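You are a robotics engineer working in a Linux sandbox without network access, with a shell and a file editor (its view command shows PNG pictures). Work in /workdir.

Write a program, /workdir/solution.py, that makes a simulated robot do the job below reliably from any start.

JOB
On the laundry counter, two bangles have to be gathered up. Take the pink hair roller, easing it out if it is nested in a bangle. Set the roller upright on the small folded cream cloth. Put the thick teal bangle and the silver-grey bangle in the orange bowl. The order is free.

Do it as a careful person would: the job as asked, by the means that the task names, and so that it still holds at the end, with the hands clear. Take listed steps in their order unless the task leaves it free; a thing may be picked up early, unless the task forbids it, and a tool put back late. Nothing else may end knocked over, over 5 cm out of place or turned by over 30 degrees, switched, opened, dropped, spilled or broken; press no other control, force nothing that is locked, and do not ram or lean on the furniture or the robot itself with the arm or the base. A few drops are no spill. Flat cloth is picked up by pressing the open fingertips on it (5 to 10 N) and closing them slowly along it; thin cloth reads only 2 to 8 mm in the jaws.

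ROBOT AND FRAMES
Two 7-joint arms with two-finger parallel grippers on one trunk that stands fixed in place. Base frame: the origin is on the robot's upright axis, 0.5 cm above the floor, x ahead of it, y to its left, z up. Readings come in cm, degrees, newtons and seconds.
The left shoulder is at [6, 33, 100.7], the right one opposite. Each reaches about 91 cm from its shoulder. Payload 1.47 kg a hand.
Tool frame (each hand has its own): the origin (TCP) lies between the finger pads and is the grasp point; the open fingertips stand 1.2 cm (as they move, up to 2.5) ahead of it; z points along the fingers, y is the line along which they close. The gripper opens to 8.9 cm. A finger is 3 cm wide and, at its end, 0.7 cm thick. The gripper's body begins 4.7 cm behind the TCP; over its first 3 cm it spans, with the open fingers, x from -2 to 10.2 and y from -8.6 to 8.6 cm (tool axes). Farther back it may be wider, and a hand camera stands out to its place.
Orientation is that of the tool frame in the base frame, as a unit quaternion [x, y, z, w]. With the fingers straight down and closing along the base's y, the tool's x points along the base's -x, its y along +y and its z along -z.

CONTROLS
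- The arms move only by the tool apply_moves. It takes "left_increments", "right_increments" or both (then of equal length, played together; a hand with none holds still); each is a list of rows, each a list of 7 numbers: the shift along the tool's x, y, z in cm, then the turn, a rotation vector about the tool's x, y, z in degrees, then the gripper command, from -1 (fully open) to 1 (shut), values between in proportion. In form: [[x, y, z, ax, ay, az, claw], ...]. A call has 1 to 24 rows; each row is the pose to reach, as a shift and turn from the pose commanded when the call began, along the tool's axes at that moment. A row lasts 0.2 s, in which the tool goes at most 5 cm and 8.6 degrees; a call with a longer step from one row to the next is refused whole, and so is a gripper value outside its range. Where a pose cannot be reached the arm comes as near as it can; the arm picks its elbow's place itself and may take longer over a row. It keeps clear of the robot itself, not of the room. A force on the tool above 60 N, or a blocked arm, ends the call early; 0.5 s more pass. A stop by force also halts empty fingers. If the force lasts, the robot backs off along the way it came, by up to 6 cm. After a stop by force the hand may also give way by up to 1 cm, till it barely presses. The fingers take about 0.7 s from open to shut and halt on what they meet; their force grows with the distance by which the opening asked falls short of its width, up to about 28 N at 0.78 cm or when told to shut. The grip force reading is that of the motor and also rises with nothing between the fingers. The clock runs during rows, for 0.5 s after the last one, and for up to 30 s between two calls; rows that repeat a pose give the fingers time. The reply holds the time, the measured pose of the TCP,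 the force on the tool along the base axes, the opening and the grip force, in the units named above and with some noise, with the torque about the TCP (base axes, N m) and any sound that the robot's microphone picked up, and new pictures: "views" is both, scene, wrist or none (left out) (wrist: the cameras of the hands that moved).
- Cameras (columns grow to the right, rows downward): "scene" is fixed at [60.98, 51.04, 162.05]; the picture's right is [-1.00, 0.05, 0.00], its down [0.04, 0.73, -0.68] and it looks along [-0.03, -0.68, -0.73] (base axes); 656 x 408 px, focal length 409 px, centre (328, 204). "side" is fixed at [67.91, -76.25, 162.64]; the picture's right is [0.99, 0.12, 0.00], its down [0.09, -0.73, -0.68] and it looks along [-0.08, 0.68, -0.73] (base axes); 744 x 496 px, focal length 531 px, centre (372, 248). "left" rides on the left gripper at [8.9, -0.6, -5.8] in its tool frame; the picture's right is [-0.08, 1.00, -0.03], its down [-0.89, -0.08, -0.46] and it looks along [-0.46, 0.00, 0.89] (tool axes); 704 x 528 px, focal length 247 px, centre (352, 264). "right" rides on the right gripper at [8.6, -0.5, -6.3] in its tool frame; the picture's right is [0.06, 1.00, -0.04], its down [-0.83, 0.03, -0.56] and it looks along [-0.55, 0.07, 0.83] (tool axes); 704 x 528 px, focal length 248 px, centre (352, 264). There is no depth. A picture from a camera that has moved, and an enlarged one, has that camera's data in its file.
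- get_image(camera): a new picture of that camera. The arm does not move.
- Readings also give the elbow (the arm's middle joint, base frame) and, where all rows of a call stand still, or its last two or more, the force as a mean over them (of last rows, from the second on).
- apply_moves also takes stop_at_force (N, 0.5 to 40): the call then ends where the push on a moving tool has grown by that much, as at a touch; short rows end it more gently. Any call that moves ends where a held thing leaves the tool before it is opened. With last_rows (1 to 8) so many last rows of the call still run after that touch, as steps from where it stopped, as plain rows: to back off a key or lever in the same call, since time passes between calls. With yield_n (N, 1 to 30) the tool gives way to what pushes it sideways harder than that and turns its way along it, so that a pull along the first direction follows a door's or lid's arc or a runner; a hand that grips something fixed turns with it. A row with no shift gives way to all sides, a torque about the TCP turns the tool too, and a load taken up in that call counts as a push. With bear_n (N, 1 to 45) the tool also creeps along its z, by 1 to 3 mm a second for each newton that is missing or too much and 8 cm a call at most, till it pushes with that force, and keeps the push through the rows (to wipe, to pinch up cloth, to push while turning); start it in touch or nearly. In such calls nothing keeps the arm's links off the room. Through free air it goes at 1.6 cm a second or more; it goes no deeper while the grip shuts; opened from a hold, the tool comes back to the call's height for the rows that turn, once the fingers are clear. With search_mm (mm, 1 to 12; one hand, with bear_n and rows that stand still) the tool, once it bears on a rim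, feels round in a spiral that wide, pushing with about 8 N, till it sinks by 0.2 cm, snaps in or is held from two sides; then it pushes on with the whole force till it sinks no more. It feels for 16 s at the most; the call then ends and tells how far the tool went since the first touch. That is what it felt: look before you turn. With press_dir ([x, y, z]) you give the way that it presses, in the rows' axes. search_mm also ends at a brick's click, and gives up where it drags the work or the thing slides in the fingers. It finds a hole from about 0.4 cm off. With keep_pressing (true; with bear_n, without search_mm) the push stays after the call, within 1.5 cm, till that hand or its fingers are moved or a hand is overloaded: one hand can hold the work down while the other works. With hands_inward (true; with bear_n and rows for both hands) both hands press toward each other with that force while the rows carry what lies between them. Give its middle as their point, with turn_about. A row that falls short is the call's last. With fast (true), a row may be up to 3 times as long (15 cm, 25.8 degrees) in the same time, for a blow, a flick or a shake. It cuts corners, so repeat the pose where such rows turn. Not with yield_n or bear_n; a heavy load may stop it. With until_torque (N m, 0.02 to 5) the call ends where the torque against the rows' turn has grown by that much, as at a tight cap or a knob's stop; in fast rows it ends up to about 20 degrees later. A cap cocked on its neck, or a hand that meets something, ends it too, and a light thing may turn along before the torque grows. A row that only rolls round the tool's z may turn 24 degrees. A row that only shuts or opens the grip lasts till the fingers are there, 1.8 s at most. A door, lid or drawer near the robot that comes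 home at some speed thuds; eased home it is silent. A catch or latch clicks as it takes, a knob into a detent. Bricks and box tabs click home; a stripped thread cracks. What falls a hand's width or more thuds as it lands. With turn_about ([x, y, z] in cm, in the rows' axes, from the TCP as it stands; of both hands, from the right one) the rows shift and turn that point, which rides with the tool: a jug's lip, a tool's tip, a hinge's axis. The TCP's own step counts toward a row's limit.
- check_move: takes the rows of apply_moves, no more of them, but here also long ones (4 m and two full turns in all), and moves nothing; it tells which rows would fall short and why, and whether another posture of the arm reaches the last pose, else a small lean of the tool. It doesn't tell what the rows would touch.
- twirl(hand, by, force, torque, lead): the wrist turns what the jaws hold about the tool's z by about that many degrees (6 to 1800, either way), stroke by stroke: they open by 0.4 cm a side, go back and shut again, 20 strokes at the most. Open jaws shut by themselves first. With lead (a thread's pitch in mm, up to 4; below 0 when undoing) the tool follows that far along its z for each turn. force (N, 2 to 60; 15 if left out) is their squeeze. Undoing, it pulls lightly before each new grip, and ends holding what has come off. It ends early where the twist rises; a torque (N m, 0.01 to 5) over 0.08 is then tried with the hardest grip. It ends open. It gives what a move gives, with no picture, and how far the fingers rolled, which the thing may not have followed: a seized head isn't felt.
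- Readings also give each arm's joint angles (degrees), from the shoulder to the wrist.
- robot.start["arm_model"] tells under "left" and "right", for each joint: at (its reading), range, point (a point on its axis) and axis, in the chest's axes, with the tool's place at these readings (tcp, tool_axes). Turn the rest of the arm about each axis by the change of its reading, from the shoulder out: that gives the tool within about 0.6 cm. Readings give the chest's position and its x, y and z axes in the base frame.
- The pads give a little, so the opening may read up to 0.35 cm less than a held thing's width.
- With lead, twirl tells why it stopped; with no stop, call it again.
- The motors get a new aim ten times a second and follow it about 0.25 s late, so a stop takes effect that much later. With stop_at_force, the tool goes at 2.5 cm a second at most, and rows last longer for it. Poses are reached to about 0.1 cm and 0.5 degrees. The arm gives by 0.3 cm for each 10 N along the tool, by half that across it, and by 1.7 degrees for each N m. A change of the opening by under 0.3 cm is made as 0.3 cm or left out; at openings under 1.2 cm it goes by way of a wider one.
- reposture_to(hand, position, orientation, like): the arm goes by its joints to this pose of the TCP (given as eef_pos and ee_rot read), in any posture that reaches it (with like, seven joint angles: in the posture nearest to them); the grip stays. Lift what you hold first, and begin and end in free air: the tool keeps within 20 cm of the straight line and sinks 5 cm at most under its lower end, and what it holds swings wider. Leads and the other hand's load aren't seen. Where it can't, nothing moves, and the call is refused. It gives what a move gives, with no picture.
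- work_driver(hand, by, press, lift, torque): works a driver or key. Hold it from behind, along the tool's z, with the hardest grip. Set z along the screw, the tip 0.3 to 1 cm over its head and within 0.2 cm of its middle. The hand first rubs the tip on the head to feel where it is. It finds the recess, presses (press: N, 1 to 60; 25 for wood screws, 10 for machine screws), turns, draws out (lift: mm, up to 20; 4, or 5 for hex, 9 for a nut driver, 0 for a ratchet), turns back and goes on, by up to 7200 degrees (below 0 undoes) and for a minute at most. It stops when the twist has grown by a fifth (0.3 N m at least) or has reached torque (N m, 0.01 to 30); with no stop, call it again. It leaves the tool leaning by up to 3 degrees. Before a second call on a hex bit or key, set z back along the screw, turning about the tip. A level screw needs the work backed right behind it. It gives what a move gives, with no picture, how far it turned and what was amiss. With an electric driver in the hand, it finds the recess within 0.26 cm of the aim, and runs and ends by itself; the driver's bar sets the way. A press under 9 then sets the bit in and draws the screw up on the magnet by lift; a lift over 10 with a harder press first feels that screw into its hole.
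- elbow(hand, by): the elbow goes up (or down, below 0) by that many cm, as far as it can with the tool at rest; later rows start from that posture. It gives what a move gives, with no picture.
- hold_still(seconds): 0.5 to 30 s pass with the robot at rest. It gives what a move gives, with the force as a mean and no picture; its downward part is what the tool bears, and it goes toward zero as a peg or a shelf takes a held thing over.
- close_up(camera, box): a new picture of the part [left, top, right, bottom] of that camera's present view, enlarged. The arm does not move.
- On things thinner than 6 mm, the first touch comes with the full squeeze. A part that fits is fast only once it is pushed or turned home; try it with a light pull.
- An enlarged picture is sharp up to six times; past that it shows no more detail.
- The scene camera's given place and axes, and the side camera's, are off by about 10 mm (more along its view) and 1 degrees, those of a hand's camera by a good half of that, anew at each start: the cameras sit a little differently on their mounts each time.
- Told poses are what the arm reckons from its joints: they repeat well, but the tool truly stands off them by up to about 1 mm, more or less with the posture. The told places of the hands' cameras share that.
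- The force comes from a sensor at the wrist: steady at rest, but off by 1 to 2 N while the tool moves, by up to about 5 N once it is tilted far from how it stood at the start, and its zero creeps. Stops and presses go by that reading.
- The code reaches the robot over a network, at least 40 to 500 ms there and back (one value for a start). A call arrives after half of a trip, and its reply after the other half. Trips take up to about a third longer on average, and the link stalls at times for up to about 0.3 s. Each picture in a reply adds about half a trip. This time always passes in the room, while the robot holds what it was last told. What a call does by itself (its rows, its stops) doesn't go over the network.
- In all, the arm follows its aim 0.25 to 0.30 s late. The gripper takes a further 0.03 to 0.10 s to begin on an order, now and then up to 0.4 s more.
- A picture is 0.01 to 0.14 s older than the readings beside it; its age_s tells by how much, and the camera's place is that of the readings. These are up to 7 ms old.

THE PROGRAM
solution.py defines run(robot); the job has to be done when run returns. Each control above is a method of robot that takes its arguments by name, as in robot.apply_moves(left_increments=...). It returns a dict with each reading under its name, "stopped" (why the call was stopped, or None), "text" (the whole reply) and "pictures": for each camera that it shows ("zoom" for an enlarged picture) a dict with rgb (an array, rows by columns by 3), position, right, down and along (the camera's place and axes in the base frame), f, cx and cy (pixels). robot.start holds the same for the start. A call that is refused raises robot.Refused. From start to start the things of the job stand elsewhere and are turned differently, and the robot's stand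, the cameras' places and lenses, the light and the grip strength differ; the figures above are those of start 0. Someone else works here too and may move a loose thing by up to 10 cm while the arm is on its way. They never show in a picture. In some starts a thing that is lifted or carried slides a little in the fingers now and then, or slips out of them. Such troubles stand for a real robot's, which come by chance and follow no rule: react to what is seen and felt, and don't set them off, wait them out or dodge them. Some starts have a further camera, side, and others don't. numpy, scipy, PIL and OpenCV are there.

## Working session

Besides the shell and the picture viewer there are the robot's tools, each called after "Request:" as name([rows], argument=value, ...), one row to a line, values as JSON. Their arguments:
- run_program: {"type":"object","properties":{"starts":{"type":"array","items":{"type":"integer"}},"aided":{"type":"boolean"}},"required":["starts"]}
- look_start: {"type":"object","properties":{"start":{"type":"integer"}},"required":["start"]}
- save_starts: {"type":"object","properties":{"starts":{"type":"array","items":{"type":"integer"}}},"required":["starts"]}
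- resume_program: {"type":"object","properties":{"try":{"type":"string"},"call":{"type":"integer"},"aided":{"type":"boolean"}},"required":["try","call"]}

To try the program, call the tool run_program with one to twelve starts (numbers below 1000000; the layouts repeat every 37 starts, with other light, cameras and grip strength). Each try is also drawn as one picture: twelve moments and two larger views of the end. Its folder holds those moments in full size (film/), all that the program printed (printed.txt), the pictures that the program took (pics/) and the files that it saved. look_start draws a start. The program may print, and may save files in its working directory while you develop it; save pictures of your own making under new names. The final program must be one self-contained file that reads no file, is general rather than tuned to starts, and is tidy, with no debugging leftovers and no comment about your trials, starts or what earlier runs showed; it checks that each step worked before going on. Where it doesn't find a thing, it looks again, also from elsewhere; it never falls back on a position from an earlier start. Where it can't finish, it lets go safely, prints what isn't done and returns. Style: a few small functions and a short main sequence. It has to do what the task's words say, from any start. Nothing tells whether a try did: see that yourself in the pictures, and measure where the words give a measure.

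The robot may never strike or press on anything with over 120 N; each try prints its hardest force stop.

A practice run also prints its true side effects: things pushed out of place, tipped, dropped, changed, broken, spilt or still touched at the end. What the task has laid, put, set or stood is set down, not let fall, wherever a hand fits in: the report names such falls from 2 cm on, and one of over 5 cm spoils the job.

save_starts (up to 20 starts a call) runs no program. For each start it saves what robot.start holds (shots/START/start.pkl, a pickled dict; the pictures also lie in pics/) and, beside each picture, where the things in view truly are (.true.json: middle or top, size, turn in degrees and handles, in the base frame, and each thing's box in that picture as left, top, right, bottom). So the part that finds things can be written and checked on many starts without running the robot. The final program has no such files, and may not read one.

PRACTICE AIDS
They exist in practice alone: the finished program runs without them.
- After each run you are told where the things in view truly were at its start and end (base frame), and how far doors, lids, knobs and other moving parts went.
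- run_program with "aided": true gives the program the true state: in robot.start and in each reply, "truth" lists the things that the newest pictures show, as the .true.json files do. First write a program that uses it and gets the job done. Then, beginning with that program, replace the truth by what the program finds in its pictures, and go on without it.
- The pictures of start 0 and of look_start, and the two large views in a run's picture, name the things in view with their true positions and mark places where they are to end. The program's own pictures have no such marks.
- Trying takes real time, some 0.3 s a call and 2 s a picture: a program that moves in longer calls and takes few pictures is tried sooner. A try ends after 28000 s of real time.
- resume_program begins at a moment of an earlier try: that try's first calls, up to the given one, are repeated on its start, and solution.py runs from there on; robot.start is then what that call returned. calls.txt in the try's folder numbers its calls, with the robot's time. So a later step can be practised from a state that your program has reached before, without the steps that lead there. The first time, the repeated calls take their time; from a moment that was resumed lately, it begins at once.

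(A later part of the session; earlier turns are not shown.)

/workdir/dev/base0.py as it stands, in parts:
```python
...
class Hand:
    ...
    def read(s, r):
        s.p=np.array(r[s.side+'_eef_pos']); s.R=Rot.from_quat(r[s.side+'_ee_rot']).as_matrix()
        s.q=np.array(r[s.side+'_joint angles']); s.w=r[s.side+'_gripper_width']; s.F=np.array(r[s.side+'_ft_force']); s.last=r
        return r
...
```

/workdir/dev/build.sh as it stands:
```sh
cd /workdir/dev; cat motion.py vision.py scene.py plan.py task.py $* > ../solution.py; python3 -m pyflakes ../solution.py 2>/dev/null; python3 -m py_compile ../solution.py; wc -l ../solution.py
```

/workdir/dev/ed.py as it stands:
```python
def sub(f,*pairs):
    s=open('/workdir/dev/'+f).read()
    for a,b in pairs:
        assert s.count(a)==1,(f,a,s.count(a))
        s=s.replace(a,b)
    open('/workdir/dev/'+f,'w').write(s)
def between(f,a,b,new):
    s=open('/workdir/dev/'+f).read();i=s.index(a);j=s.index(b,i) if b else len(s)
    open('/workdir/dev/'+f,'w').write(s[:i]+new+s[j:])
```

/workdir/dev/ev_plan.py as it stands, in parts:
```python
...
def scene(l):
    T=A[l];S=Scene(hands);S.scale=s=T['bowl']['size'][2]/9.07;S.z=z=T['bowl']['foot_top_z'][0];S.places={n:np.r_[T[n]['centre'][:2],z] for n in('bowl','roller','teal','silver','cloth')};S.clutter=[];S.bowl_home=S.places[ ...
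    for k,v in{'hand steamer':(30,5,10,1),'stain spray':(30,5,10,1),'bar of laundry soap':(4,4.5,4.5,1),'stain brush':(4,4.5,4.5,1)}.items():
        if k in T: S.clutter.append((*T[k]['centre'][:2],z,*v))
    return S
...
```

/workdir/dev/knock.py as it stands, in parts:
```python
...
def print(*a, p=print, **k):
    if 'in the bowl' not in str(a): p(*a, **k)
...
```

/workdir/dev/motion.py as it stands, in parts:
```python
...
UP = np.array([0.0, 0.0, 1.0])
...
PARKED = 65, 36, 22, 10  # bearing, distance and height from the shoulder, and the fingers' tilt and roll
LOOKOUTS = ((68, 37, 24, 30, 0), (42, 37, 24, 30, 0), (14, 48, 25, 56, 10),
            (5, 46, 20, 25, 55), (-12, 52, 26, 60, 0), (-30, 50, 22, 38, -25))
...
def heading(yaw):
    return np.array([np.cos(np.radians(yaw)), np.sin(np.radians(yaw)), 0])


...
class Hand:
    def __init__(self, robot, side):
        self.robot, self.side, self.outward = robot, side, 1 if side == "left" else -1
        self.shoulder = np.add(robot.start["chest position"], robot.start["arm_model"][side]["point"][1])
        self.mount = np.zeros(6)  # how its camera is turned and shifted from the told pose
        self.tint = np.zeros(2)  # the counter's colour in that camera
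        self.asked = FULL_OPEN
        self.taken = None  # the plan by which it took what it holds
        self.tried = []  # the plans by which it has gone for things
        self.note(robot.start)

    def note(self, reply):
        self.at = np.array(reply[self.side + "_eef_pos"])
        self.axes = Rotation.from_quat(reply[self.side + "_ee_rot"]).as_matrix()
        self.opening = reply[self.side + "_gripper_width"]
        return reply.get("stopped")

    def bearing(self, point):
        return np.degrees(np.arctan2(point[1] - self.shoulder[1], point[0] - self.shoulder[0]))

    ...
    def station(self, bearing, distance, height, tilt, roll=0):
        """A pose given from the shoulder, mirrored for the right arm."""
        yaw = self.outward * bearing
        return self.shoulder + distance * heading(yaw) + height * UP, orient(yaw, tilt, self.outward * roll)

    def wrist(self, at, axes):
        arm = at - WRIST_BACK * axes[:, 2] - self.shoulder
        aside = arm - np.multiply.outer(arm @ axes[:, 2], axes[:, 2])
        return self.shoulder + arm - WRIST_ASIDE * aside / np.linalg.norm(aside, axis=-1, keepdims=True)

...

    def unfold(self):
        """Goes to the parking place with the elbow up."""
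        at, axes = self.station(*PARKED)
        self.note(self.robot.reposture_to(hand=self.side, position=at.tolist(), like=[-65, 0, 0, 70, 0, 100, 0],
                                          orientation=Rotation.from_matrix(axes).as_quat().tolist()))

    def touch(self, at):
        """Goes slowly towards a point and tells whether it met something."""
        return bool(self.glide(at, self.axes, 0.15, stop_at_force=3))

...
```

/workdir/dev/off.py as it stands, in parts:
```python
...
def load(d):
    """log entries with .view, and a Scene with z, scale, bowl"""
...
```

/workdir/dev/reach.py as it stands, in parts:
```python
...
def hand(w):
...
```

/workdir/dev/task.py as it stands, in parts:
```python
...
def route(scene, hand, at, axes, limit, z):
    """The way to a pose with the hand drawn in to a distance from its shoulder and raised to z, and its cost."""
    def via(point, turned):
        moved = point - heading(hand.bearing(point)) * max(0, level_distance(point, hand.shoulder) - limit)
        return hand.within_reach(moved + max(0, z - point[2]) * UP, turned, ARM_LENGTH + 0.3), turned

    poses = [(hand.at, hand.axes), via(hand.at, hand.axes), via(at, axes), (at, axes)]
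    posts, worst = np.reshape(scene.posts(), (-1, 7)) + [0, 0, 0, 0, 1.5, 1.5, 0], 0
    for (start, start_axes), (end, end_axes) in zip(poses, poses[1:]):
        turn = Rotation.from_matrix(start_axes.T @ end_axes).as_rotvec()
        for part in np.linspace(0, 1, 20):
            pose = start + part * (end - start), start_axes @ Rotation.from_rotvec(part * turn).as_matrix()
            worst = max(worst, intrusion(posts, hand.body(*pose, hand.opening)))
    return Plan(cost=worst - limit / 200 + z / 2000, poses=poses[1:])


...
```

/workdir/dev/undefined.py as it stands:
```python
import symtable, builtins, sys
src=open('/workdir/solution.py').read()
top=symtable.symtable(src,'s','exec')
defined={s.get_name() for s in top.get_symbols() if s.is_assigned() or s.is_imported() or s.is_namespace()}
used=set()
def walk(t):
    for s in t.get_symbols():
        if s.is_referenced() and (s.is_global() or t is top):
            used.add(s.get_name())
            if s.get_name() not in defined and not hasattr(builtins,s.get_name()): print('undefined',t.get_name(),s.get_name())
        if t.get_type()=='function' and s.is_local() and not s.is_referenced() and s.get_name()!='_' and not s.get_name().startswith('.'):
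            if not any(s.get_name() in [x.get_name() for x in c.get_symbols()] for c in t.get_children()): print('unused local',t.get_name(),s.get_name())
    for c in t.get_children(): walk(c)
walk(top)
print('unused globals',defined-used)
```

View /workdir/runs/031_start3823/film.png

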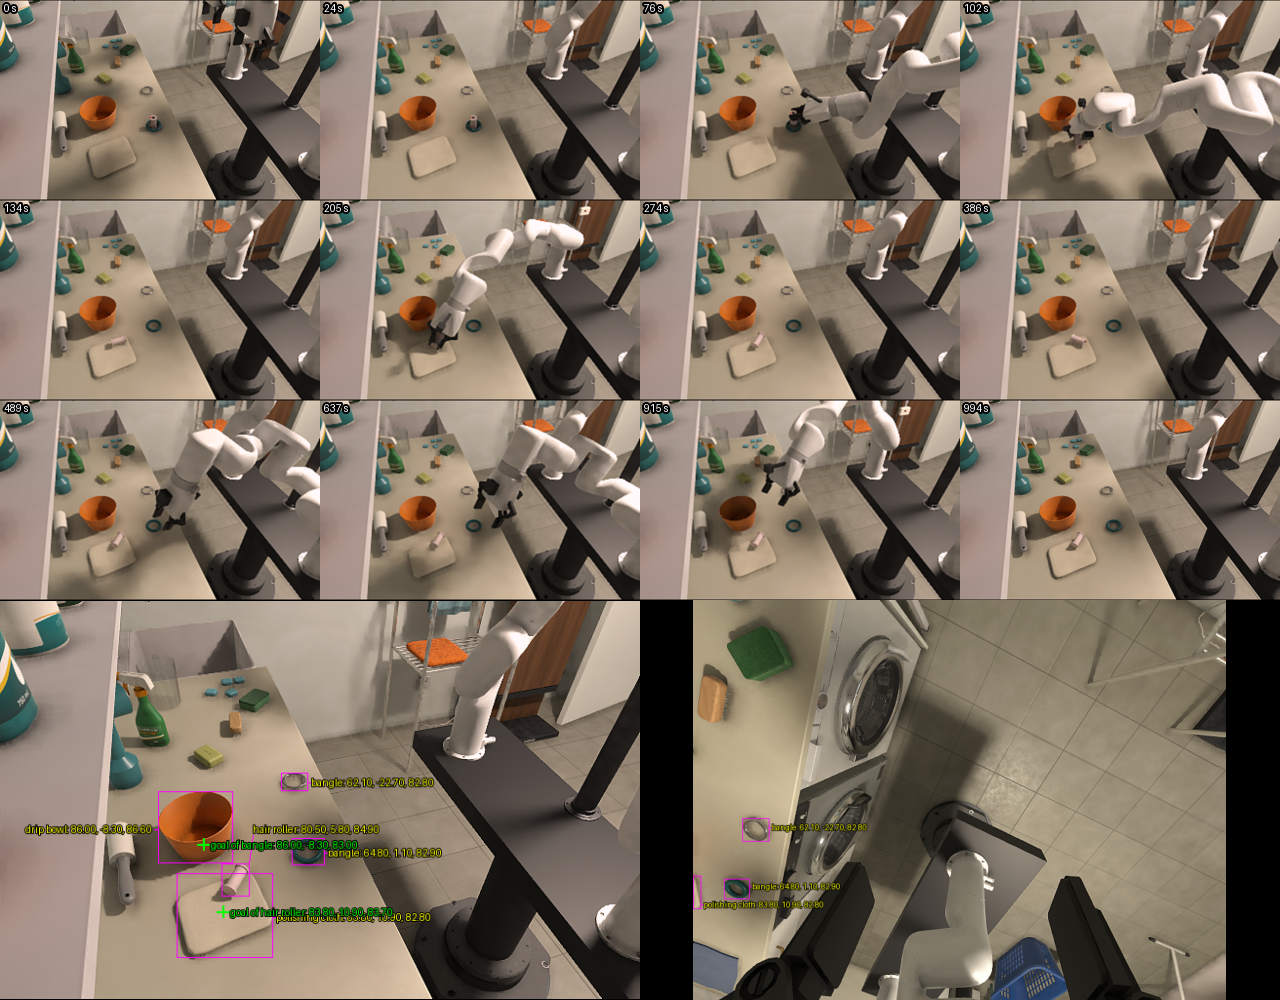

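```bash
cd /workdir/runs; sed -n '/yaw 233 true 53.0 tilt 90 sign 56/,/plan fallen left cost 3.0/p' 031_start3823/trace.txt | cut -c1-200; python3 - <<'E'
import pickle,glob
s=pickle.load(open(sorted(glob.glob('/workdir/shots/*/start.pkl'))[0],'rb'))
for k in ('left','right'):
    m=s['arm_model'][k]; print(k,{a:m[a] for a in m})
E
grep -n -B4 "TROUBLE" 031_start3827/trace.txt | cut -c1-180 | head -40
```

```text
  fallen 12 survey yaw 233 true 53.0 tilt 90 sign 56 [45, 0]
  search teal 12 survey [64.64  0.97 82.08] score 0.89 err [-0.16 -0.13]
  search silver 12 survey [ 61.91 -22.91  82.08] score 0.80 err [-0.19 -0.21]
  learn 18.2s [(95, -51, 30), (94, 73, 30), (101, -36, 30), (65, -64, 4), (69, -80, 4), (82, -39, 4), (97, -53, 4), (98, 55, 4), (100, 81, 4), (104, -37, 4), (106, 71, 4)] [array([-0.19,  0.34,  0.36,
    r t 274.4 take/approach/travel [ 21.37 -65.47 122.89] w 8.84 F [0.2, 0.4, -0.1] q [-42 -25 -14  99  -8  95   7]  
    l t 279.5 take/approach/travel [ 65.06  17.02 104.57] w 8.84 F [-0.3, 0.3, 0.1] q [-109  -78   64   93   89   99  176]  
  TROUBLE the left hand fell short
    l t 284.2 take/approach/travel [ 21.42  65.89 122.76] w 8.84 F [-0.1, 0.7, 0.0] q [-106  -27   26   98   14   97  -14]  
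    l t 285.8 take/approach [ 21.21  65.59 122.7 ] w 8.84 F [-0.5, 0.4, -0.1] q [-67 -24   2 100   1  94  -1]  
    l t 291.5 take/approach/travel [ 65.04  17.33 104.8 ] w 8.84 F [-0.3, 0.4, 0.0] q [-108  -74   67   92   85   96  175]  
  TROUBLE the left hand fell short
    l t 293.4 take/approach/travel [ 65.13  17.21 104.79] w 8.84 F [-0.3, 0.4, 0.4] q [-111  -79   62   92   90  101  175]  
  TROUBLE the left hand fell short
    l t 297.9 take/approach/travel [ 21.13  65.66 122.56] w 8.84 F [0.1, 0.6, 0.3] q [-108  -28   26   99   15   97  -15]  
    l t 299.6 take/approach [ 21.19  65.63 122.72] w 8.84 F [0.2, 0.8, 0.3] q [-67 -24   2  99   1  94  -1]  
    l t 305.0 take/approach/travel [ 63.76  16.15 104.92] w 8.84 F [-0.2, 0.2, 0.1] q [-102  -87   59  100   86   91  175]  
  TROUBLE the left hand fell short
    l t 307.2 take/approach/travel [ 63.84  16.04 104.84] w 8.84 F [-0.2, 0.2, 0.3] q [-104  -91   56   99   90   95  175]  
  TROUBLE the left hand fell short
    l t 311.7 take/approach/travel [ 21.28  65.71 122.58] w 8.84 F [0.0, 0.2, 0.0] q [-107  -28   27   98   15   97  -14]  
    l t 313.4 take/approach [ 21.17  65.66 122.72] w 8.84 F [-0.1, 0.3, -0.2] q [-67 -24   1  99   1  94  -1]  
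    l t 319.0 take/approach/travel [ 65.    17.13 104.43] w 8.84 F [-0.1, 0.1, 0.1] q [-108  -74   67   93   84   95  176]  
  TROUBLE the left hand fell short
    l t 325.0 take/approach/travel [77.22  5.37 99.59] w 8.84 F [-0.2, 0.6, 0.0] q [-119  -87   71   55   72   72   67]  
  search bowl 1 take/approach [86.19 -8.44 82.08] score 1 err [ 0.19 -0.14]
     fit fallen [233.19  80.42   5.96  83.47] 0.92 err [ 0.02 -0.04  0.07]
  fallen 1 take/approach yaw 233 true 53.0 tilt 90 sign 39 [0, 0]
  plan fallen left cost 3.0 tilt 44 turn 50 roll -30 [80.98  7.59 86.43] lean 130 -90
left {'at': [49.04, -1.11, 2.95, 73.17, 0.21, 107.99, -127.94], 'range': [[-175.0, 175.0], [-116.0, 118.0], [-175.0, 175.0], [-3.0, 181.0], [-175.0, 175.0], [-95.0, 178.0], [-175.0, 175.0]], 'point': [[6.0, 33.0, 0.0], [6.0, 33.0, 0.0], [5.63, 33.43, 29.29], [8.86, 29.29, 29.4], [27.44, 5.49, 47.32], [27.44, 5.49, 47.32], [32.09, -0.51, 37.62]], 'axis': [[0.0, 0.0, -1.0], [0.7552, 0.6555, 0.0], [0.0127, -0.0146, -0.9998], [0.7879, 0.6158, 0.001], [-0.5856, 0.7498, -0.3081], [0.7886, 0.6149, -0.0025], [0.0024, 0.001, 1.0]], 'slides': [False, False, False, False, False, False, False], 'tcp': [32.05, -0.53, 22.64], 'tool_axes': [[-1.0, -0.0001, 0.0024], [-0.0001, 1.0, -0.001], [-0.0024, -0.001, -1.0]]}
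right {'at': [62.74, -44.35, -23.15, 119.07, -16.2, 102.3, -137.97], 'range': [[-175.0, 175.0], [-116.0, 118.0], [-175.0, 175.0], [-3.0, 181.0], [-175.0, 175.0], [-95.0, 178.0], [-175.0, 175.0]], 'point': [[6.0, -33.0, 0.0], [6.0, -33.0, 0.0], [-3.38, -51.21, 20.95], [0.04, -49.08, 24.33], [25.12, -29.32, 38.93], [25.12, -29.32, 38.93], [30.75, -24.19, 29.24]], 'axis': [[0.0, 0.0, 1.0], [-0.889, 0.458, 0.0], [-0.3201, -0.6214, 0.7151], [-0.6886, 0.6711, 0.2748], [0.7242, 0.6554, 0.2144], [-0.6714, 0.7411, 0.0024], [-0.0006, 0.0027, -1.0]], 'slides': [False, False, False, False, False, False, False], 'tcp': [30.74, -24.15, 14.26], 'tool_axes': [[-1.0, -0.0025, 0.0006], [-0.0024, 1.0, 0.0027], [-0.0006, 0.0027, -1.0]]}
47-    l t 115.4 touch [78.84 19.88 85.08] w 4.8 F [0.2, 0.7, 0.9] q [  16   54  -18   62   39   57 -134] stopped in row 18 (left hand): the force on the tool changed by as much as
48-    l t 118.2 grip [78.81 19.93 85.03] w 2.96 F [0.2, 0.4, -0.3] q [  16   54  -18   62   39   57 -134]  
49-    l t 120.0  [78.87 19.95 87.34] w 2.96 F [-0.2, 0.8, -0.7] q [  16   53  -18   60   38   59 -133]  
50-    l t 122.8 travel [78.9  21.62 87.22] w 2.96 F [0.4, 0.3, 0.0] q [  10   71  -15   24   22   82 -161]  
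51:  TROUBLE the left hand fell short
52-    l t 128.2 travel [ 55.6   39.25 101.34] w 2.96 F [0.1, 0.8, 0.3] q [ -54   94  134   95  -88  134 -175]  
53-    l t 130.1 travel [ 55.39  39.49 101.49] w 2.96 F [-0.2, 0.6, -0.1] q [ -52   96  137   95  -91  138 -176]  
54-    l t 131.2 travel [ 55.4   39.49 101.48] w 2.96 F [-0.2, 0.5, 0.1] q [ -52   96  137   95  -91  138 -176]  
55:  TROUBLE the left hand fell short
56-    l t 133.9 back_off/grip [ 55.4   39.49 101.46] w 2.96 F [0.0, 0.3, 0.1] q [ -52   96  137   95  -91  138 -175]  
57-    l t 135.5 approach/travel [ 55.4   39.49 101.46] w 2.96 F [0.0, 0.3, 0.2] q [ -52   96  137   95  -91  138 -175]  
58:  TROUBLE the left hand fell short
59-    l t 136.7 approach/travel [ 55.28  39.56 101.44] w 2.96 F [0.0, 0.3, -0.2] q [ -51   97  138   95  -92  139 -175]  
60-    l t 137.9 approach/travel [ 55.18  39.65 101.44] w 2.96 F [0.1, 0.4, 0.1] q [ -51   97  138   95  -91  139 -175]  
61:  TROUBLE the left hand fell short
62-    l t 140.5 back_off/grip [ 55.19  39.64 101.42] w 2.96 F [-0.2, 0.2, 0.1] q [ -51   97  138   95  -91  139 -176]  
63-    l t 142.3 approach/travel [ 55.19  39.64 101.42] w 2.96 F [-0.2, 0.3, 0.0] q [ -51   97  138   95  -91  139 -176]  
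64:  TROUBLE the left hand fell short
65-    l t 143.6 approach/travel [ 55.05  39.75 101.41] w 2.96 F [-0.3, 0.3, 0.3] q [ -51   98  138   96  -91  139 -176]  
66:  TROUBLE the left hand fell short
--
71-    l t 162.4 put_back/set_down/grip [78.83 19.96 85.13] w 4.8 F [0.6, 0.0, 1.6] q [ -21  106  130   60 -115   94  -93]  
72-    l t 164.2 put_back/set_down [78.82 19.97 87.27] w 4.83 F [0.4, 0.9, -0.3] q [ -21  103  130   58 -113   95  -93]  
73-    l t 166.3 put_back/set_down [77.76 21.7  98.02] w 4.83 F [0.6, 0.5, -0.5] q [ -19   91  133   52 -108  103  -93]  
74-    l t 170.2 survey/travel [ 45.98  46.49 111.86] w 4.83 F [0.0, 0.0, 0.2] q [ -53   89  154   85  -79  155 -175]  
75:  TROUBLE the left hand fell short
--
119-    l t 272.2 set_down/touch [80.77 19.54 85.29] w 2.91 F [0.4, 0.7, 0.0] q [-30  73  67  66 -51  48 -68] stopped in row 16 (left hand): the force on the tool changed by as muc
120-    l t 274.5 set_down/grip [80.73 19.57 85.36] w 4.77 F [0.5, 0.6, -0.2] q [-30  73  67  66 -51  48 -68]  
121-    l t 276.3 set_down [80.79 19.59 87.3 ] w 4.77 F [0.2, 0.8, 0.0] q [-30  72  68  66 -50  50 -68]  
122-    l t 278.6 set_down [78.87 21.96 98.04] w 4.77 F [0.0, 0.8, -0.2] q [-35  63  75  67 -45  59 -68]  
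123:  TROUBLE the fallen hair roller had to be turned first
124-    l t 283.9 take/approach/travel [78.72 24.11 98.06] w 4.77 F [-0.2, 0.6, 0.4] q [ -29   82  108   55  -85   88 -176]  
125:  TROUBLE the left hand fell short
126-    l t 285.3 take/approach/travel [78.06 24.54 98.29] w 4.77 F [-0.2, 0.7, 0.3] q [ -29   84  114   57  -91   92 -175]  
127:  TROUBLE the left hand fell short
```

```bash
cd /workdir/dev
python3 - <<'E'
from ed import *
sub('motion.py',
('''LOOKOUTS = (''','''ELBOW_UP = -65, 0, 0, 70, 0, 100, 0  # joint angles of an easy posture near the parking place
LOOKOUTS = ('''),
('''        self.shoulder = np.add(robot.start["chest position"], robot.start["arm_model"][side]["point"][1])
''','''        self.chest, self.model = np.array(robot.start["chest position"]), robot.start["arm_model"][side]
        self.shoulder = self.chest + self.model["point"][1]
'''),
('''        self.opening = reply[self.side + "_gripper_width"]
''','''        self.opening, self.angles = reply[self.side + "_gripper_width"], reply[self.side + "_joint angles"]
'''),
('''    def wrist(self, at, axes):
''','''    def pose_for(self, angles):
        """The tool's pose at given joint angles."""
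        at, axes = np.array(self.model["tcp"]), np.transpose(self.model["tool_axes"])
        joints = zip(self.model["point"], self.model["axis"], angles - self.model["at"])
        for point, axis, change in reversed(list(joints)):
            turn = Rotation.from_rotvec(np.multiply(axis, change), degrees=True).as_matrix()
            at, axes = point + turn @ (at - point), turn @ axes
        return self.chest + at, axes

    def winding(self, at, axes):
        """The tool's turn as a quaternion, signed by the way round that the wrist takes to it from straight ahead."""
        turn = Rotation.from_matrix(axes).as_quat()
        return turn if turn[:3] @ heading(self.bearing(at) / 2) > 0 else -turn

    def wrist(self, at, axes):
'''))
between('motion.py','    def unfold(self):','    def touch(self, at):','''    def reposture(self, at, axes, like):
        self.note(self.robot.reposture_to(hand=self.side, position=at.tolist(), like=np.asarray(like).tolist(),
                                          orientation=Rotation.from_matrix(axes).as_quat().tolist()))

    def unfold(self):
        """Goes to the parking place with the elbow up; from a twisted posture, by stages and without sinking."""
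        try:
            self.reposture(*self.station(*PARKED), ELBOW_UP)
        except self.robot.Refused:
            lowest = self.at[2]
            for angles in np.linspace(self.angles, ELBOW_UP, 6)[1:-1]:
                at, axes = self.pose_for(angles)
                self.reposture(at + max(0, lowest - at[2]) * UP, axes, angles)
            self.reposture(*self.station(*PARKED), ELBOW_UP)

''')
sub('task.py',
('''    posts, worst = np.reshape(scene.posts()''','''    first, last = hand.winding(*poses[0]), hand.winding(*poses[-1])
    if first @ last < 0.1:  # the short way round would overwind the wrist
        poses.insert(2, via((hand.at + at) / 2, Rotation.from_quat(first + last).as_matrix()))
    posts, worst = np.reshape(scene.posts()'''))
E
sed -n '/def reposture/,/def grip/p' motion.py
sh build.sh dbg.py knock.py; python3 undefined.py | grep -v "unused local"
cat > /tmp/t1.py <<'E'
import pickle,glob,sys,types
import numpy as np
src=''.join(open('/workdir/dev/'+f).read() for f in ('motion.py','vision.py','scene.py','plan.py','task.py'))
exec(src)
np.set_printoptions(suppress=True,precision=2)
s=pickle.load(open(sorted(glob.glob('/workdir/shots/*/start.pkl'))[3],'rb'))
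r=types.SimpleNamespace(start=s)
for side in ('left','right'):
    h=Hand(r,side)
    p,a=h.pose_for(np.array(h.angles)); print(p,h.at,np.abs(a-h.axes).max())
    p,a=h.pose_for(np.array([-67,-24,2,100,1,94,-1.])); q,b=h.station(*PARKED); print(p,q,np.abs(a-b).max())
    p,a=h.pose_for(np.array(ELBOW_UP,float)); print(p,a[:,2],a[:,0])
    print(h.winding(h.at,h.axes),h.winding(q,b))
h=Hand(r,'left')
for q in ([-168,-3,104,72,-175,-94,176],[-52,96,137,95,-91,138,-175]):
    for ang in np.linspace(q,ELBOW_UP,6): p,a=h.pose_for(ang); print(p,a[:,2])
E
python3 /tmp/t1.py
```

```text
    def reposture(self, at, axes, like):
        self.note(self.robot.reposture_to(hand=self.side, position=at.tolist(), like=np.asarray(like).tolist(),
                                          orientation=Rotation.from_matrix(axes).as_quat().tolist()))

    def unfold(self):
        """Goes to the parking place with the elbow up; from a twisted posture, by stages and without sinking."""
        try:
            self.reposture(*self.station(*PARKED), ELBOW_UP)
        except self.robot.Refused:
            lowest = self.at[2]
            for angles in np.linspace(self.angles, ELBOW_UP, 6)[1:-1]:
                at, axes = self.pose_for(angles)
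                self.reposture(at + max(0, lowest - at[2]) * UP, axes, angles)
            self.reposture(*self.station(*PARKED), ELBOW_UP)

    def touch(self, at):
        """Goes slowly towards a point and tells whether it met something."""
        return bool(self.glide(at, self.axes, 0.15, stop_at_force=3))

    def grip(self, opening, rows=5):
1245 ../solution.py
unused globals {'sys', 'run', '_'}
[ 36.87  13.25 123.52] [ 36.84  13.2  123.48] 0.0021047412068928807
[ 21.77  65.37 122.4 ] [ 21.2   65.63 122.69] 0.016570995004831113
[ 25.65  75.19 126.  ] [ 0.07  0.16 -0.98] [0.42 0.89 0.17]
[-0. -1. -0. -0.] [ 0.84  0.54  0.07 -0.05]
[ 29.79 -11.81 126.16] [ 29.8  -11.78 126.13] 0.002384672377037077
[ 21.79 -65.36 122.39] [ 21.2  -65.63 122.69] 0.016573020785644987
[ 25.67 -75.18 125.99] [ 0.07 -0.16 -0.98] [ 0.42 -0.89  0.17]
[-0.  1.  0.  0.] [ 0.84 -0.54  0.07  0.05]
[ 23.86  62.42 121.68] [ 0.13  0.19 -0.97]
[ 42.54  69.26 132.31] [ 0.78  0.45 -0.43]
[ 43.88  76.95 152.23] [0.65 0.72 0.25]
[ 29.84  86.68 157.2 ] [0.07 0.98 0.2 ]
[ 21.03  88.83 141.72] [-0.16  0.85 -0.51]
[ 25.65  75.19 126.  ] [ 0.07  0.16 -0.98]
[ 55.27  39.98 101.48] [-0.03 -0.01 -1.  ]
[53.14 38.58 96.32] [-0.31  0.2  -0.93]
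[49.75 45.62 93.37] [-0.56  0.21 -0.8 ]
[45.32 56.83 96.74] [-0.62  0.03 -0.79]
[ 38.41  68.31 107.75] [-0.37 -0.07 -0.93]
[ 25.65  75.19 126.  ] [ 0.07  0.16 -0.98]
```

```bash
cd /workdir/dev; grep -n "winding\|ELBOW_UP" motion.py task.py; sh build.sh dbg.py knock.py; python3 undefined.py | grep -v "unused local"; ls ../runs | tail -3
```

```text
motion.py:30:ELBOW_UP = -65, 0, 0, 70, 0, 100, 0  # joint angles of an easy posture near the parking place
motion.py:140:    def winding(self, at, axes):
motion.py:201:            self.reposture(*self.station(*PARKED), ELBOW_UP)
motion.py:204:            for angles in np.linspace(self.angles, ELBOW_UP, 6)[1:-1]:
motion.py:207:            self.reposture(*self.station(*PARKED), ELBOW_UP)
task.py:12:    first, last = hand.winding(*poses[0]), hand.winding(*poses[-1])
1245 ../solution.py
unused globals {'run', 'sys', '_'}
031_start3823
031_start3825
031_start3827
```

Request:
run_program(starts=[3823,3827,3822,3828,3829], aided=true)

```text
start 3823: the program ran to its end; ended at 235 s after 105 calls; force stops 0; side effects: none; picture: runs/032_start3823/film.png
truly, at the start (base frame, cm): hair roller middle [64.8, 1.1, 85.1], turned -23.0 degrees; polishing cloth middle [83.9, 10.9, 82.8], turned -80.0 degrees; bangle middle [64.8, 1.1, 82.9], turned -23.0 degrees; drip bowl middle [86.0, -8.3, 86.6], turned 69.0 degrees; bangle middle [62.1, -22.7, 82.8], turned -75.0 degrees
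truly, at the end (base frame, cm): hair roller middle [84.6, 10.5, 86.2], turned -24.0 degrees; polishing cloth middle [83.9, 10.9, 82.8], turned -80.0 degrees; bangle middle [65.0, 1.3, 82.9], turned -23.0 degrees; drip bowl middle [86.0, -8.3, 86.6], turned 69.0 degrees; bangle middle [62.1, -22.7, 82.8], turned -75.0 degrees
Trouble: test knock towards 225 at [74.19  4.41 82.06] (2)
Trouble: the hair roller has not been found
The hair roller is upright on the cloth.

start 3827: the program ran to its end; ended at 987 s after 381 calls; force stops 0; side effects: roller tipped; picture: runs/032_start3827/film.png
truly, at the start (base frame, cm): hair roller middle [89.1, 15.1, 83.5], turned -151.0 degrees; polishing cloth middle [75.3, 26.1, 81.3], turned 96.0 degrees; bangle middle [89.1, 15.1, 81.4], turned -151.0 degrees; drip bowl middle [82.4, 5.0, 84.9], turned 107.0 degrees; bangle middle [71.4, -21.2, 81.2], turned 171.0 degrees
truly, at the end (base frame, cm): hair roller middle [87.8, 21.0, 82.2], turned 131.0 degrees; polishing cloth middle [74.7, 26.0, 81.3], turned 98.0 degrees; bangle middle [89.1, 15.1, 81.4], turned -151.0 degrees; drip bowl middle [82.4, 5.0, 84.9], turned 107.0 degrees; bangle middle [71.4, -21.2, 81.2], turned 171.0 degrees
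truly, parts that move: hand steamer steam switch slides from 0 (shut) to 13 (open) mm: 0 at the start, 0 to 0 on the way, 0 at the end; laundry chest duster drawer slides from 0 (shut) to 365 (open) mm: 64.6 at the start, 64.6 to 64.6 on the way, 64.6 at the end
Trouble: test knock towards 67 at [80.66 24.17 81.76] (36)
Trouble: the hair roller has not been found
Trouble: the left hand was stopped: stopped in row 5 (left hand): the held thing left the tool; the commanded pose is now the measured one
Trouble: there is no clear way to the fallen hair roller
Trouble: there is no clear way to the fallen hair roller
Trouble: there is no clear way to the fallen hair roller
Trouble: there is no clear way to the fallen hair roller
Trouble: there is no clear way to the fallen hair roller
Trouble: there is no clear way to the fallen hair roller
Trouble: there is no clear way to the fallen hair roller
Trouble: there is no clear way to the fallen hair roller
Trouble: there is no clear way to the fallen hair roller
NOT DONE: the hair roller has not been seen upright on the cloth.

start 3822: the program ran to its end; ended at 238 s after 110 calls; force stops 0; side effects: none; picture: runs/032_start3822/film.png
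truly, at the start (base frame, cm): hair roller middle [68.1, 11.5, 94.0], turned 84.0 degrees; polishing cloth middle [55.7, 28.2, 91.5], turned 109.0 degrees; bangle middle [68.0, 11.2, 91.6], turned 93.0 degrees; drip bowl middle [78.4, -12.9, 95.6], turned 168.0 degrees; bangle middle [59.8, -26.1, 91.4], turned 151.0 degrees
truly, at the end (base frame, cm): hair roller middle [53.9, 28.0, 95.2], turned 58.0 degrees; polishing cloth middle [55.2, 28.1, 91.5], turned 113.0 degrees; bangle middle [68.0, 11.2, 91.6], turned 93.0 degrees; drip bowl middle [78.4, -12.9, 95.6], turned 168.0 degrees; bangle middle [59.8, -26.1, 91.4], turned 151.0 degrees
truly, parts that move: tumble dryer water tank slides from 0 (shut) to 206 (open) mm: 0 at the start, 0 to 0 on the way, 0 at the end; tumble dryer program dial turns from 0 (shut) to 315 (open) degrees: -0 at the start, -0 to -0 on the way, -0 at the end
Trouble: test knock towards 268 at [59.05 24.43 91.88] (304)
Trouble: the hair roller has not been found
The hair roller is upright on the cloth.

start 3828: the program ran to its end; ended at 359 s after 153 calls; force stops 0; side effects: none; picture: runs/032_start3828/film.png
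truly, at the start (base frame, cm): hair roller middle [63.9, 1.9, 96.7], turned -34.0 degrees; polishing cloth middle [87.7, 16.3, 94.2], turned -95.0 degrees; bangle middle [63.6, 2.1, 94.3], turned -42.0 degrees; drip bowl middle [83.1, -21.3, 98.4], turned -114.0 degrees; bangle middle [57.4, -11.5, 94.1], turned 24.0 degrees
truly, at the end (base frame, cm): hair roller middle [87.6, 16.3, 98.0], turned -42.0 degrees; polishing cloth middle [87.7, 16.3, 94.2], turned -95.0 degrees; bangle middle [66.6, 1.6, 94.3], turned -43.0 degrees; drip bowl middle [83.1, -21.3, 98.4], turned -114.0 degrees; bangle middle [57.4, -11.5, 94.1], turned 24.0 degrees
truly, parts that move: tumble dryer water tank slides from 0 (shut) to 213 (open) mm: 0 at the start, 0 to 0 on the way, 0 at the end; tumble dryer program dial turns from 0 (shut) to 315 (open) degrees: -0 at the start, -0 to -0 on the way, -0 at the end; tumble dryer power button slides from 0 (shut) to 2 (open) mm: -0 at the start, -0 to -0 on the way, -0 at the end; washing machine program dial turns from 0 (shut) to 315 (open) degrees: -0 at the start, -0 to -0 on the way, -0 at the end
Trouble: test knock towards 283 at [71.57  6.13 93.54] (98)
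Trouble: the hair roller has not been found
Trouble: the fallen hair roller or the bowl does not show where it was
Trouble: the fallen hair roller had to be turned first
The hair roller is upright on the cloth.

start 3829: the program ran to its end; ended at 305 s after 126 calls; force stops 0; side effects: none; picture: runs/032_start3829/film.png
truly, at the start (base frame, cm): hair roller middle [61.3, 70.2, 88.6], turned 39.0 degrees; polishing cloth middle [33.5, 55.2, 86.3], turned -86.0 degrees; bangle middle [61.3, 70.2, 86.4], turned 39.0 degrees; drip bowl middle [73.1, 47.2, 90.1], turned 148.0 degrees; bangle middle [59.4, 14.3, 86.2], turned -160.0 degrees
truly, at the end (base frame, cm): hair roller middle [36.2, 54.7, 89.8], turned -10.0 degrees; polishing cloth middle [33.3, 55.1, 86.3], turned -86.0 degrees; bangle middle [61.3, 70.1, 86.4], turned 39.0 degrees; drip bowl middle [73.1, 47.2, 90.1], turned 148.0 degrees; bangle middle [59.4, 14.3, 86.2], turned -160.0 degrees; flannel middle [17.2, 84.7, 86.0], its own corners [[18.2, 103.0, 86.0], [-0.5, 86.3, 86.0], [16.1, 67.2, 86.0], [34.8, 83.9, 86.0]], 100% lying open
truly, parts that move: hand steamer steam switch slides from 0 (shut) to 13 (open) mm: 0 at the start, 0 to 0 on the way, 0 at the end; tumble dryer water tank slides from 0 (shut) to 193 (open) mm: 0 at the start, 0 to 0 on the way, 0 at the end; tumble dryer program dial turns from 0 (shut) to 315 (open) degrees: -0 at the start, -0 to -0 on the way, -0 at the end
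Trouble: the left hand was stopped: stopped in row 10 (left hand): the arm was blocked (forearm on something outside); the commanded pose is now the measured one
Trouble: the hair roller has not been found
Trouble: the left hand was stopped: stopped in row 16 (left hand): the arm was blocked; the commanded pose is now the measured one
Trouble: the left hand was stopped: stopped in row 16 (left hand): the arm was blocked (hand on something outside); the commanded pose is now the measured one
The hair roller is upright on the cloth.
```

```bash
cd /workdir/runs; sed -n '/test knock/,/left the tool/p' 032_start3827/trace.txt | grep -v "survey/\|fit fallen" | cut -c1-190 | tail -32; echo; grep -n -B5 -A4 "TROUBLE the left hand was stopped" 032_start3829/trace.txt | cut -c1-210; grep "plan " 032_start3829/trace.txt
```

```text
  TROUBLE test knock towards 67 at [80.66 24.17 81.76] (36)
  TROUBLE the hair roller has not been found
    l t 150.1 survey [ 21.24  65.69 122.7 ] w 4.8 F [-0.6, 0.4, 0.6] q [-67 -24   1  99   1  94  -1]  
    r t 151.5 survey [ 21.3  -65.61 122.65] w 8.88 F [1.3, -0.5, 0.2] q [-63 -24  -1  99  -1  94   1]  
  search bowl 12 survey [82.45  5.08 80.68  0.93] score 0.99 err [0.05 0.08] [80.7, 89.1]
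  search cloth 12 survey [74.37 25.99 80.68] score 0.68 err [-0.23 -0.01]
  search roller 12 survey [41.67 28.25 80.68] score 0.40 err [-39.13   4.05]
  search fallen 12 survey [80.81 24.22 81.8 ] score 1.14 err [0.01 0.02]
  fallen 12 survey yaw 67 true 67.0 tilt 90 sign 128 [0, -128]
  search teal 12 survey [89.05 15.1  80.68] score 0.80 err [-0.05 -0.  ]
  search silver 12 survey [ 71.54 -21.2   80.68] score 0.76 err [0.14 0.  ]
  learn 13.4s [(93, 81, 30), (99, -44, 30), (99, -7, 30), (70, -58, 4), (76, -46, 4), (85, -32, 4), (95, 53, 4), (95, 73, 4), (99, 88, 4), (101, -7, 4), (102, -45, 4)] [array([ 0.17, -0.26, 
    r t 207.0 take/approach/travel [ 21.32 -65.8  122.58] w 8.88 F [0.9, -0.7, 0.0] q [-47 -24 -12  99  -6  94   6]  
    l t 212.4 take/approach/travel [79.86 28.47 97.92] w 8.88 F [0.3, 0.7, 0.0] q [-12  56  23  40   3  75  64]  
  search bowl 1 take/approach [82.45  5.06 80.68] score 1 err [0.05 0.06]
  fallen 1 take/approach yaw 67 true 67.0 tilt 90 sign 409 [319, 0]
  plan fallen left cost 0.6 tilt 25 turn -56 roll -125 [81.14 26.34 84.73] lean 75 
    l t 216.2 take/grip [79.99 28.55 98.05] w 4.8 F [0.2, 0.7, 0.0] q [-11  56  23  38   3  75  64]  
    l t 221.4 take [81.1  26.28 87.45] w 4.8 F [0.3, 0.6, -0.2] q [-11  60  22  49   4  61  62]  
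  fallen 1 take yaw 66 true 67.0 tilt 90 sign 2701 [2416, 0]
    l t 226.8 take/touch [81.07 26.34 85.19] w 4.8 F [0.3, 0.6, 1.0] q [-11  61  22  51   4  58  61] stopped in row 19 (left hand): the force on the tool changed by as much as was asked; the
    l t 229.5 take/grip [81.05 26.34 85.17] w 2.91 F [0.3, 0.5, 0.1] q [-11  61  22  51   4  58  61]  
    l t 231.4 take [81.2  26.32 87.52] w 0.0 F [0.6, 0.5, -0.4] q [-10  60  22  48   4  62  62] stopped in row 5 (left hand): the held thing left the tool; the commanded pose is now the meas

39-    l t 99.4 set_down/grip [56.68 64.25 90.96] w 4.76 F [-1.0, 0.0, 0.4] q [-39  35  23  81 -36  79 -56]  
40-      moved roller [54.9 66.3 88.2] -> [54.6 66.1 87.3] tilt 90 in tool [-1.3  0.   3.6] -> [-1.   0.3  4.5]
41-    l t 100.5 set_down [56.66 64.26 91.26] w 4.76 F [-0.7, 0.1, -0.2] q [-39  35  23  81 -36  79 -57]  
42-    l t 102.8 set_down [ 58.54  62.34 103.15] w 4.76 F [-1.1, -0.1, 0.1] q [-32  36  22  59 -34  98 -63]  
43-    l t 106.7 travel [ 56.51  63.25 102.1 ] w 4.76 F [-1.5, 0.2, -0.1] q [-27  42  12  49 -28 107 -13] stopped in row 10 (left hand): the arm was blocked (forearm on something outside); the commanded pose is
44:  TROUBLE the left hand was stopped: stopped in row 10 (left hand): the arm was blocked (forearm on something outside); the commanded pose is now the measured one
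45-  TROUBLE the hair roller has not been found
46-    l t 109.8 survey/travel [ 21.21  65.46 122.59] w 4.76 F [0.5, -0.7, -0.6] q [-54 -24  -7 100  -4  94   4]  {'hardest press of base, trunk or arm so far': '60 N', 'stops so far': 1}
47-    r t 111.3 survey [ 21.22 -65.6  122.73] w 8.88 F [-0.2, -0.1, 0.0] q [-61 -24  -2  99  -1  95   1]  {'hardest press of base, trunk or arm so far': '60 N', 'stops so far': 1}
48-    l t 112.6 survey [ 21.19  65.63 122.73] w 4.76 F [0.4, 0.0, -0.3] q [-67 -24   1  99   1  94  -1]  {'hardest press of base, trunk or arm so far': '60 N', 'stops so far': 1}
--
71-  search silver 12 survey [59.39 14.32 85.56] score 0.77 err [-0.01  0.02]
72-  learn 15.2s [(81, 0, 30), (89, 55, 30), (95, 18, 30), (73, 13, 4), (82, 22, 4), (85, 0, 4), (93, 56, 4), (96, -14, 4)] [array([ 0.13, -0.13, -0.03, -0.03, -0.22, -0.74]), array([ 0.63, -0.14,  0.56,  0.18,
73-    r t 172.9 take/approach/travel [ 21.39 -65.84 122.4 ] w 8.88 F [-0.3, -0.2, -0.1] q [-48 -24 -11 100  -5  94   5]  {'hardest press of base, trunk or arm so far': '60 N', 'stops so far': 1}
74-    r t 174.0 take/approach/travel [ 21.25 -65.66 122.72] w 8.88 F [-0.1, -0.1, 0.1] q [-48 -24 -11  99  -5  95   6]  {'hardest press of base, trunk or arm so far': '60 N', 'stops so far': 1}
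75-    l t 178.0 take/approach/travel [ 52.18  63.75 105.96] w 8.84 F [-0.5, 0.2, -0.4] q [-30  19   3  77 -13  88 -58] stopped in row 16 (left hand): the arm was blocked; the commanded pose is now the measured
76:  TROUBLE the left hand was stopped: stopped in row 16 (left hand): the arm was blocked; the commanded pose is now the measured one
77-    l t 182.5 survey/travel [ 21.16  65.64 122.66] w 8.84 F [-0.5, -0.1, 0.1] q [-47 -25 -12 100  -6  95   6]  {'hardest press of base, trunk or arm so far': '60 N', 'stops so far': 2}
78-    r t 184.0 survey [ 21.22 -65.62 122.7 ] w 8.88 F [-0.1, 0.1, 0.2] q [-62 -24  -2  99  -1  95   1]  {'hardest press of base, trunk or arm so far': '60 N', 'stops so far': 2}
79-    l t 186.1 survey [ 21.14  65.65 122.72] w 8.84 F [0.2, -0.4, -0.2] q [-62 -24  -2  99  -1  94   1]  {'hardest press of base, trunk or arm so far': '60 N', 'stops so far': 2}
80-    l t 187.8 survey/travel [ 24.61  64.96 124.68] w 8.84 F [0.5, -0.8, -1.0] q [-59 -37   0 114   0  73   0]  {'hardest press of base, trunk or arm so far': '60 N', 'stops so far': 2}
--
101-  search teal 12 survey [61.26 70.34 85.6 ] score 0.84 err [-0.04  0.24]
102-  search silver 12 survey [59.41 14.3  85.6 ] score 0.78 err [ 0.01 -0.  ]
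103-  learn 15.2s [(81, -1, 30), (81, 1, 30), (89, 54, 30), (95, 18, 30), (73, 13, 4), (81, 22, 4), (85, 0, 4), (94, 57, 4), (97, -13, 4), (101, -15, 4)] [array([ 0.16, -0.14, -0.03,  0.01, -0.24, -0.76]), arra
104-    r t 243.1 take/approach/travel [ 21.35 -65.52 122.93] w 8.88 F [-0.2, -0.1, 0.0] q [-42 -25 -15  99  -8  95   8]  {'hardest press of base, trunk or arm so far': '60 N', 'stops so far': 2}
105-    l t 247.9 take/approach/travel [ 51.58  63.03 105.2 ] w 8.84 F [-0.8, -0.4, 0.0] q [-23  17  -6  82 -11  85 -60] stopped in row 16 (left hand): the arm was blocked (hand on something outside); the comma
106:  TROUBLE the left hand was stopped: stopped in row 16 (left hand): the arm was blocked (hand on something outside); the commanded pose is now the measured one
107-    l t 251.1 take/approach/travel [ 57.01  63.59 103.29] w 8.84 F [-0.6, 0.1, -0.1] q [-23  29  -4  67 -12  88 -71]  {'hardest press of base, trunk or arm so far': '60 N', 'stops so far': 3}
108-     fit fallen [313.74  54.59  66.04  85.75] 0.86 err [-0.01 -0.06 -0.01]
109-  fallen 1 take/approach yaw 314 true 133.0 tilt 90 sign 349 [266, 0]
110-  plan fallen left cost 0.8 tilt 15 turn 102 roll -180 [56.1  64.46 88.7 ] lean 75 
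  plan roller left cost -0.0 tilt 65 turn 0 roll -0 [60.15 69.4  91.23] lean 65 
  plan fallen left cost 0.8 tilt 15 turn 102 roll -180 [56.1  64.46 88.7 ] lean 75 
  plan cloth left cost 0.3 tilt 75 turn -57 roll -0 [32.11 55.59 91.83] lean 75 
```

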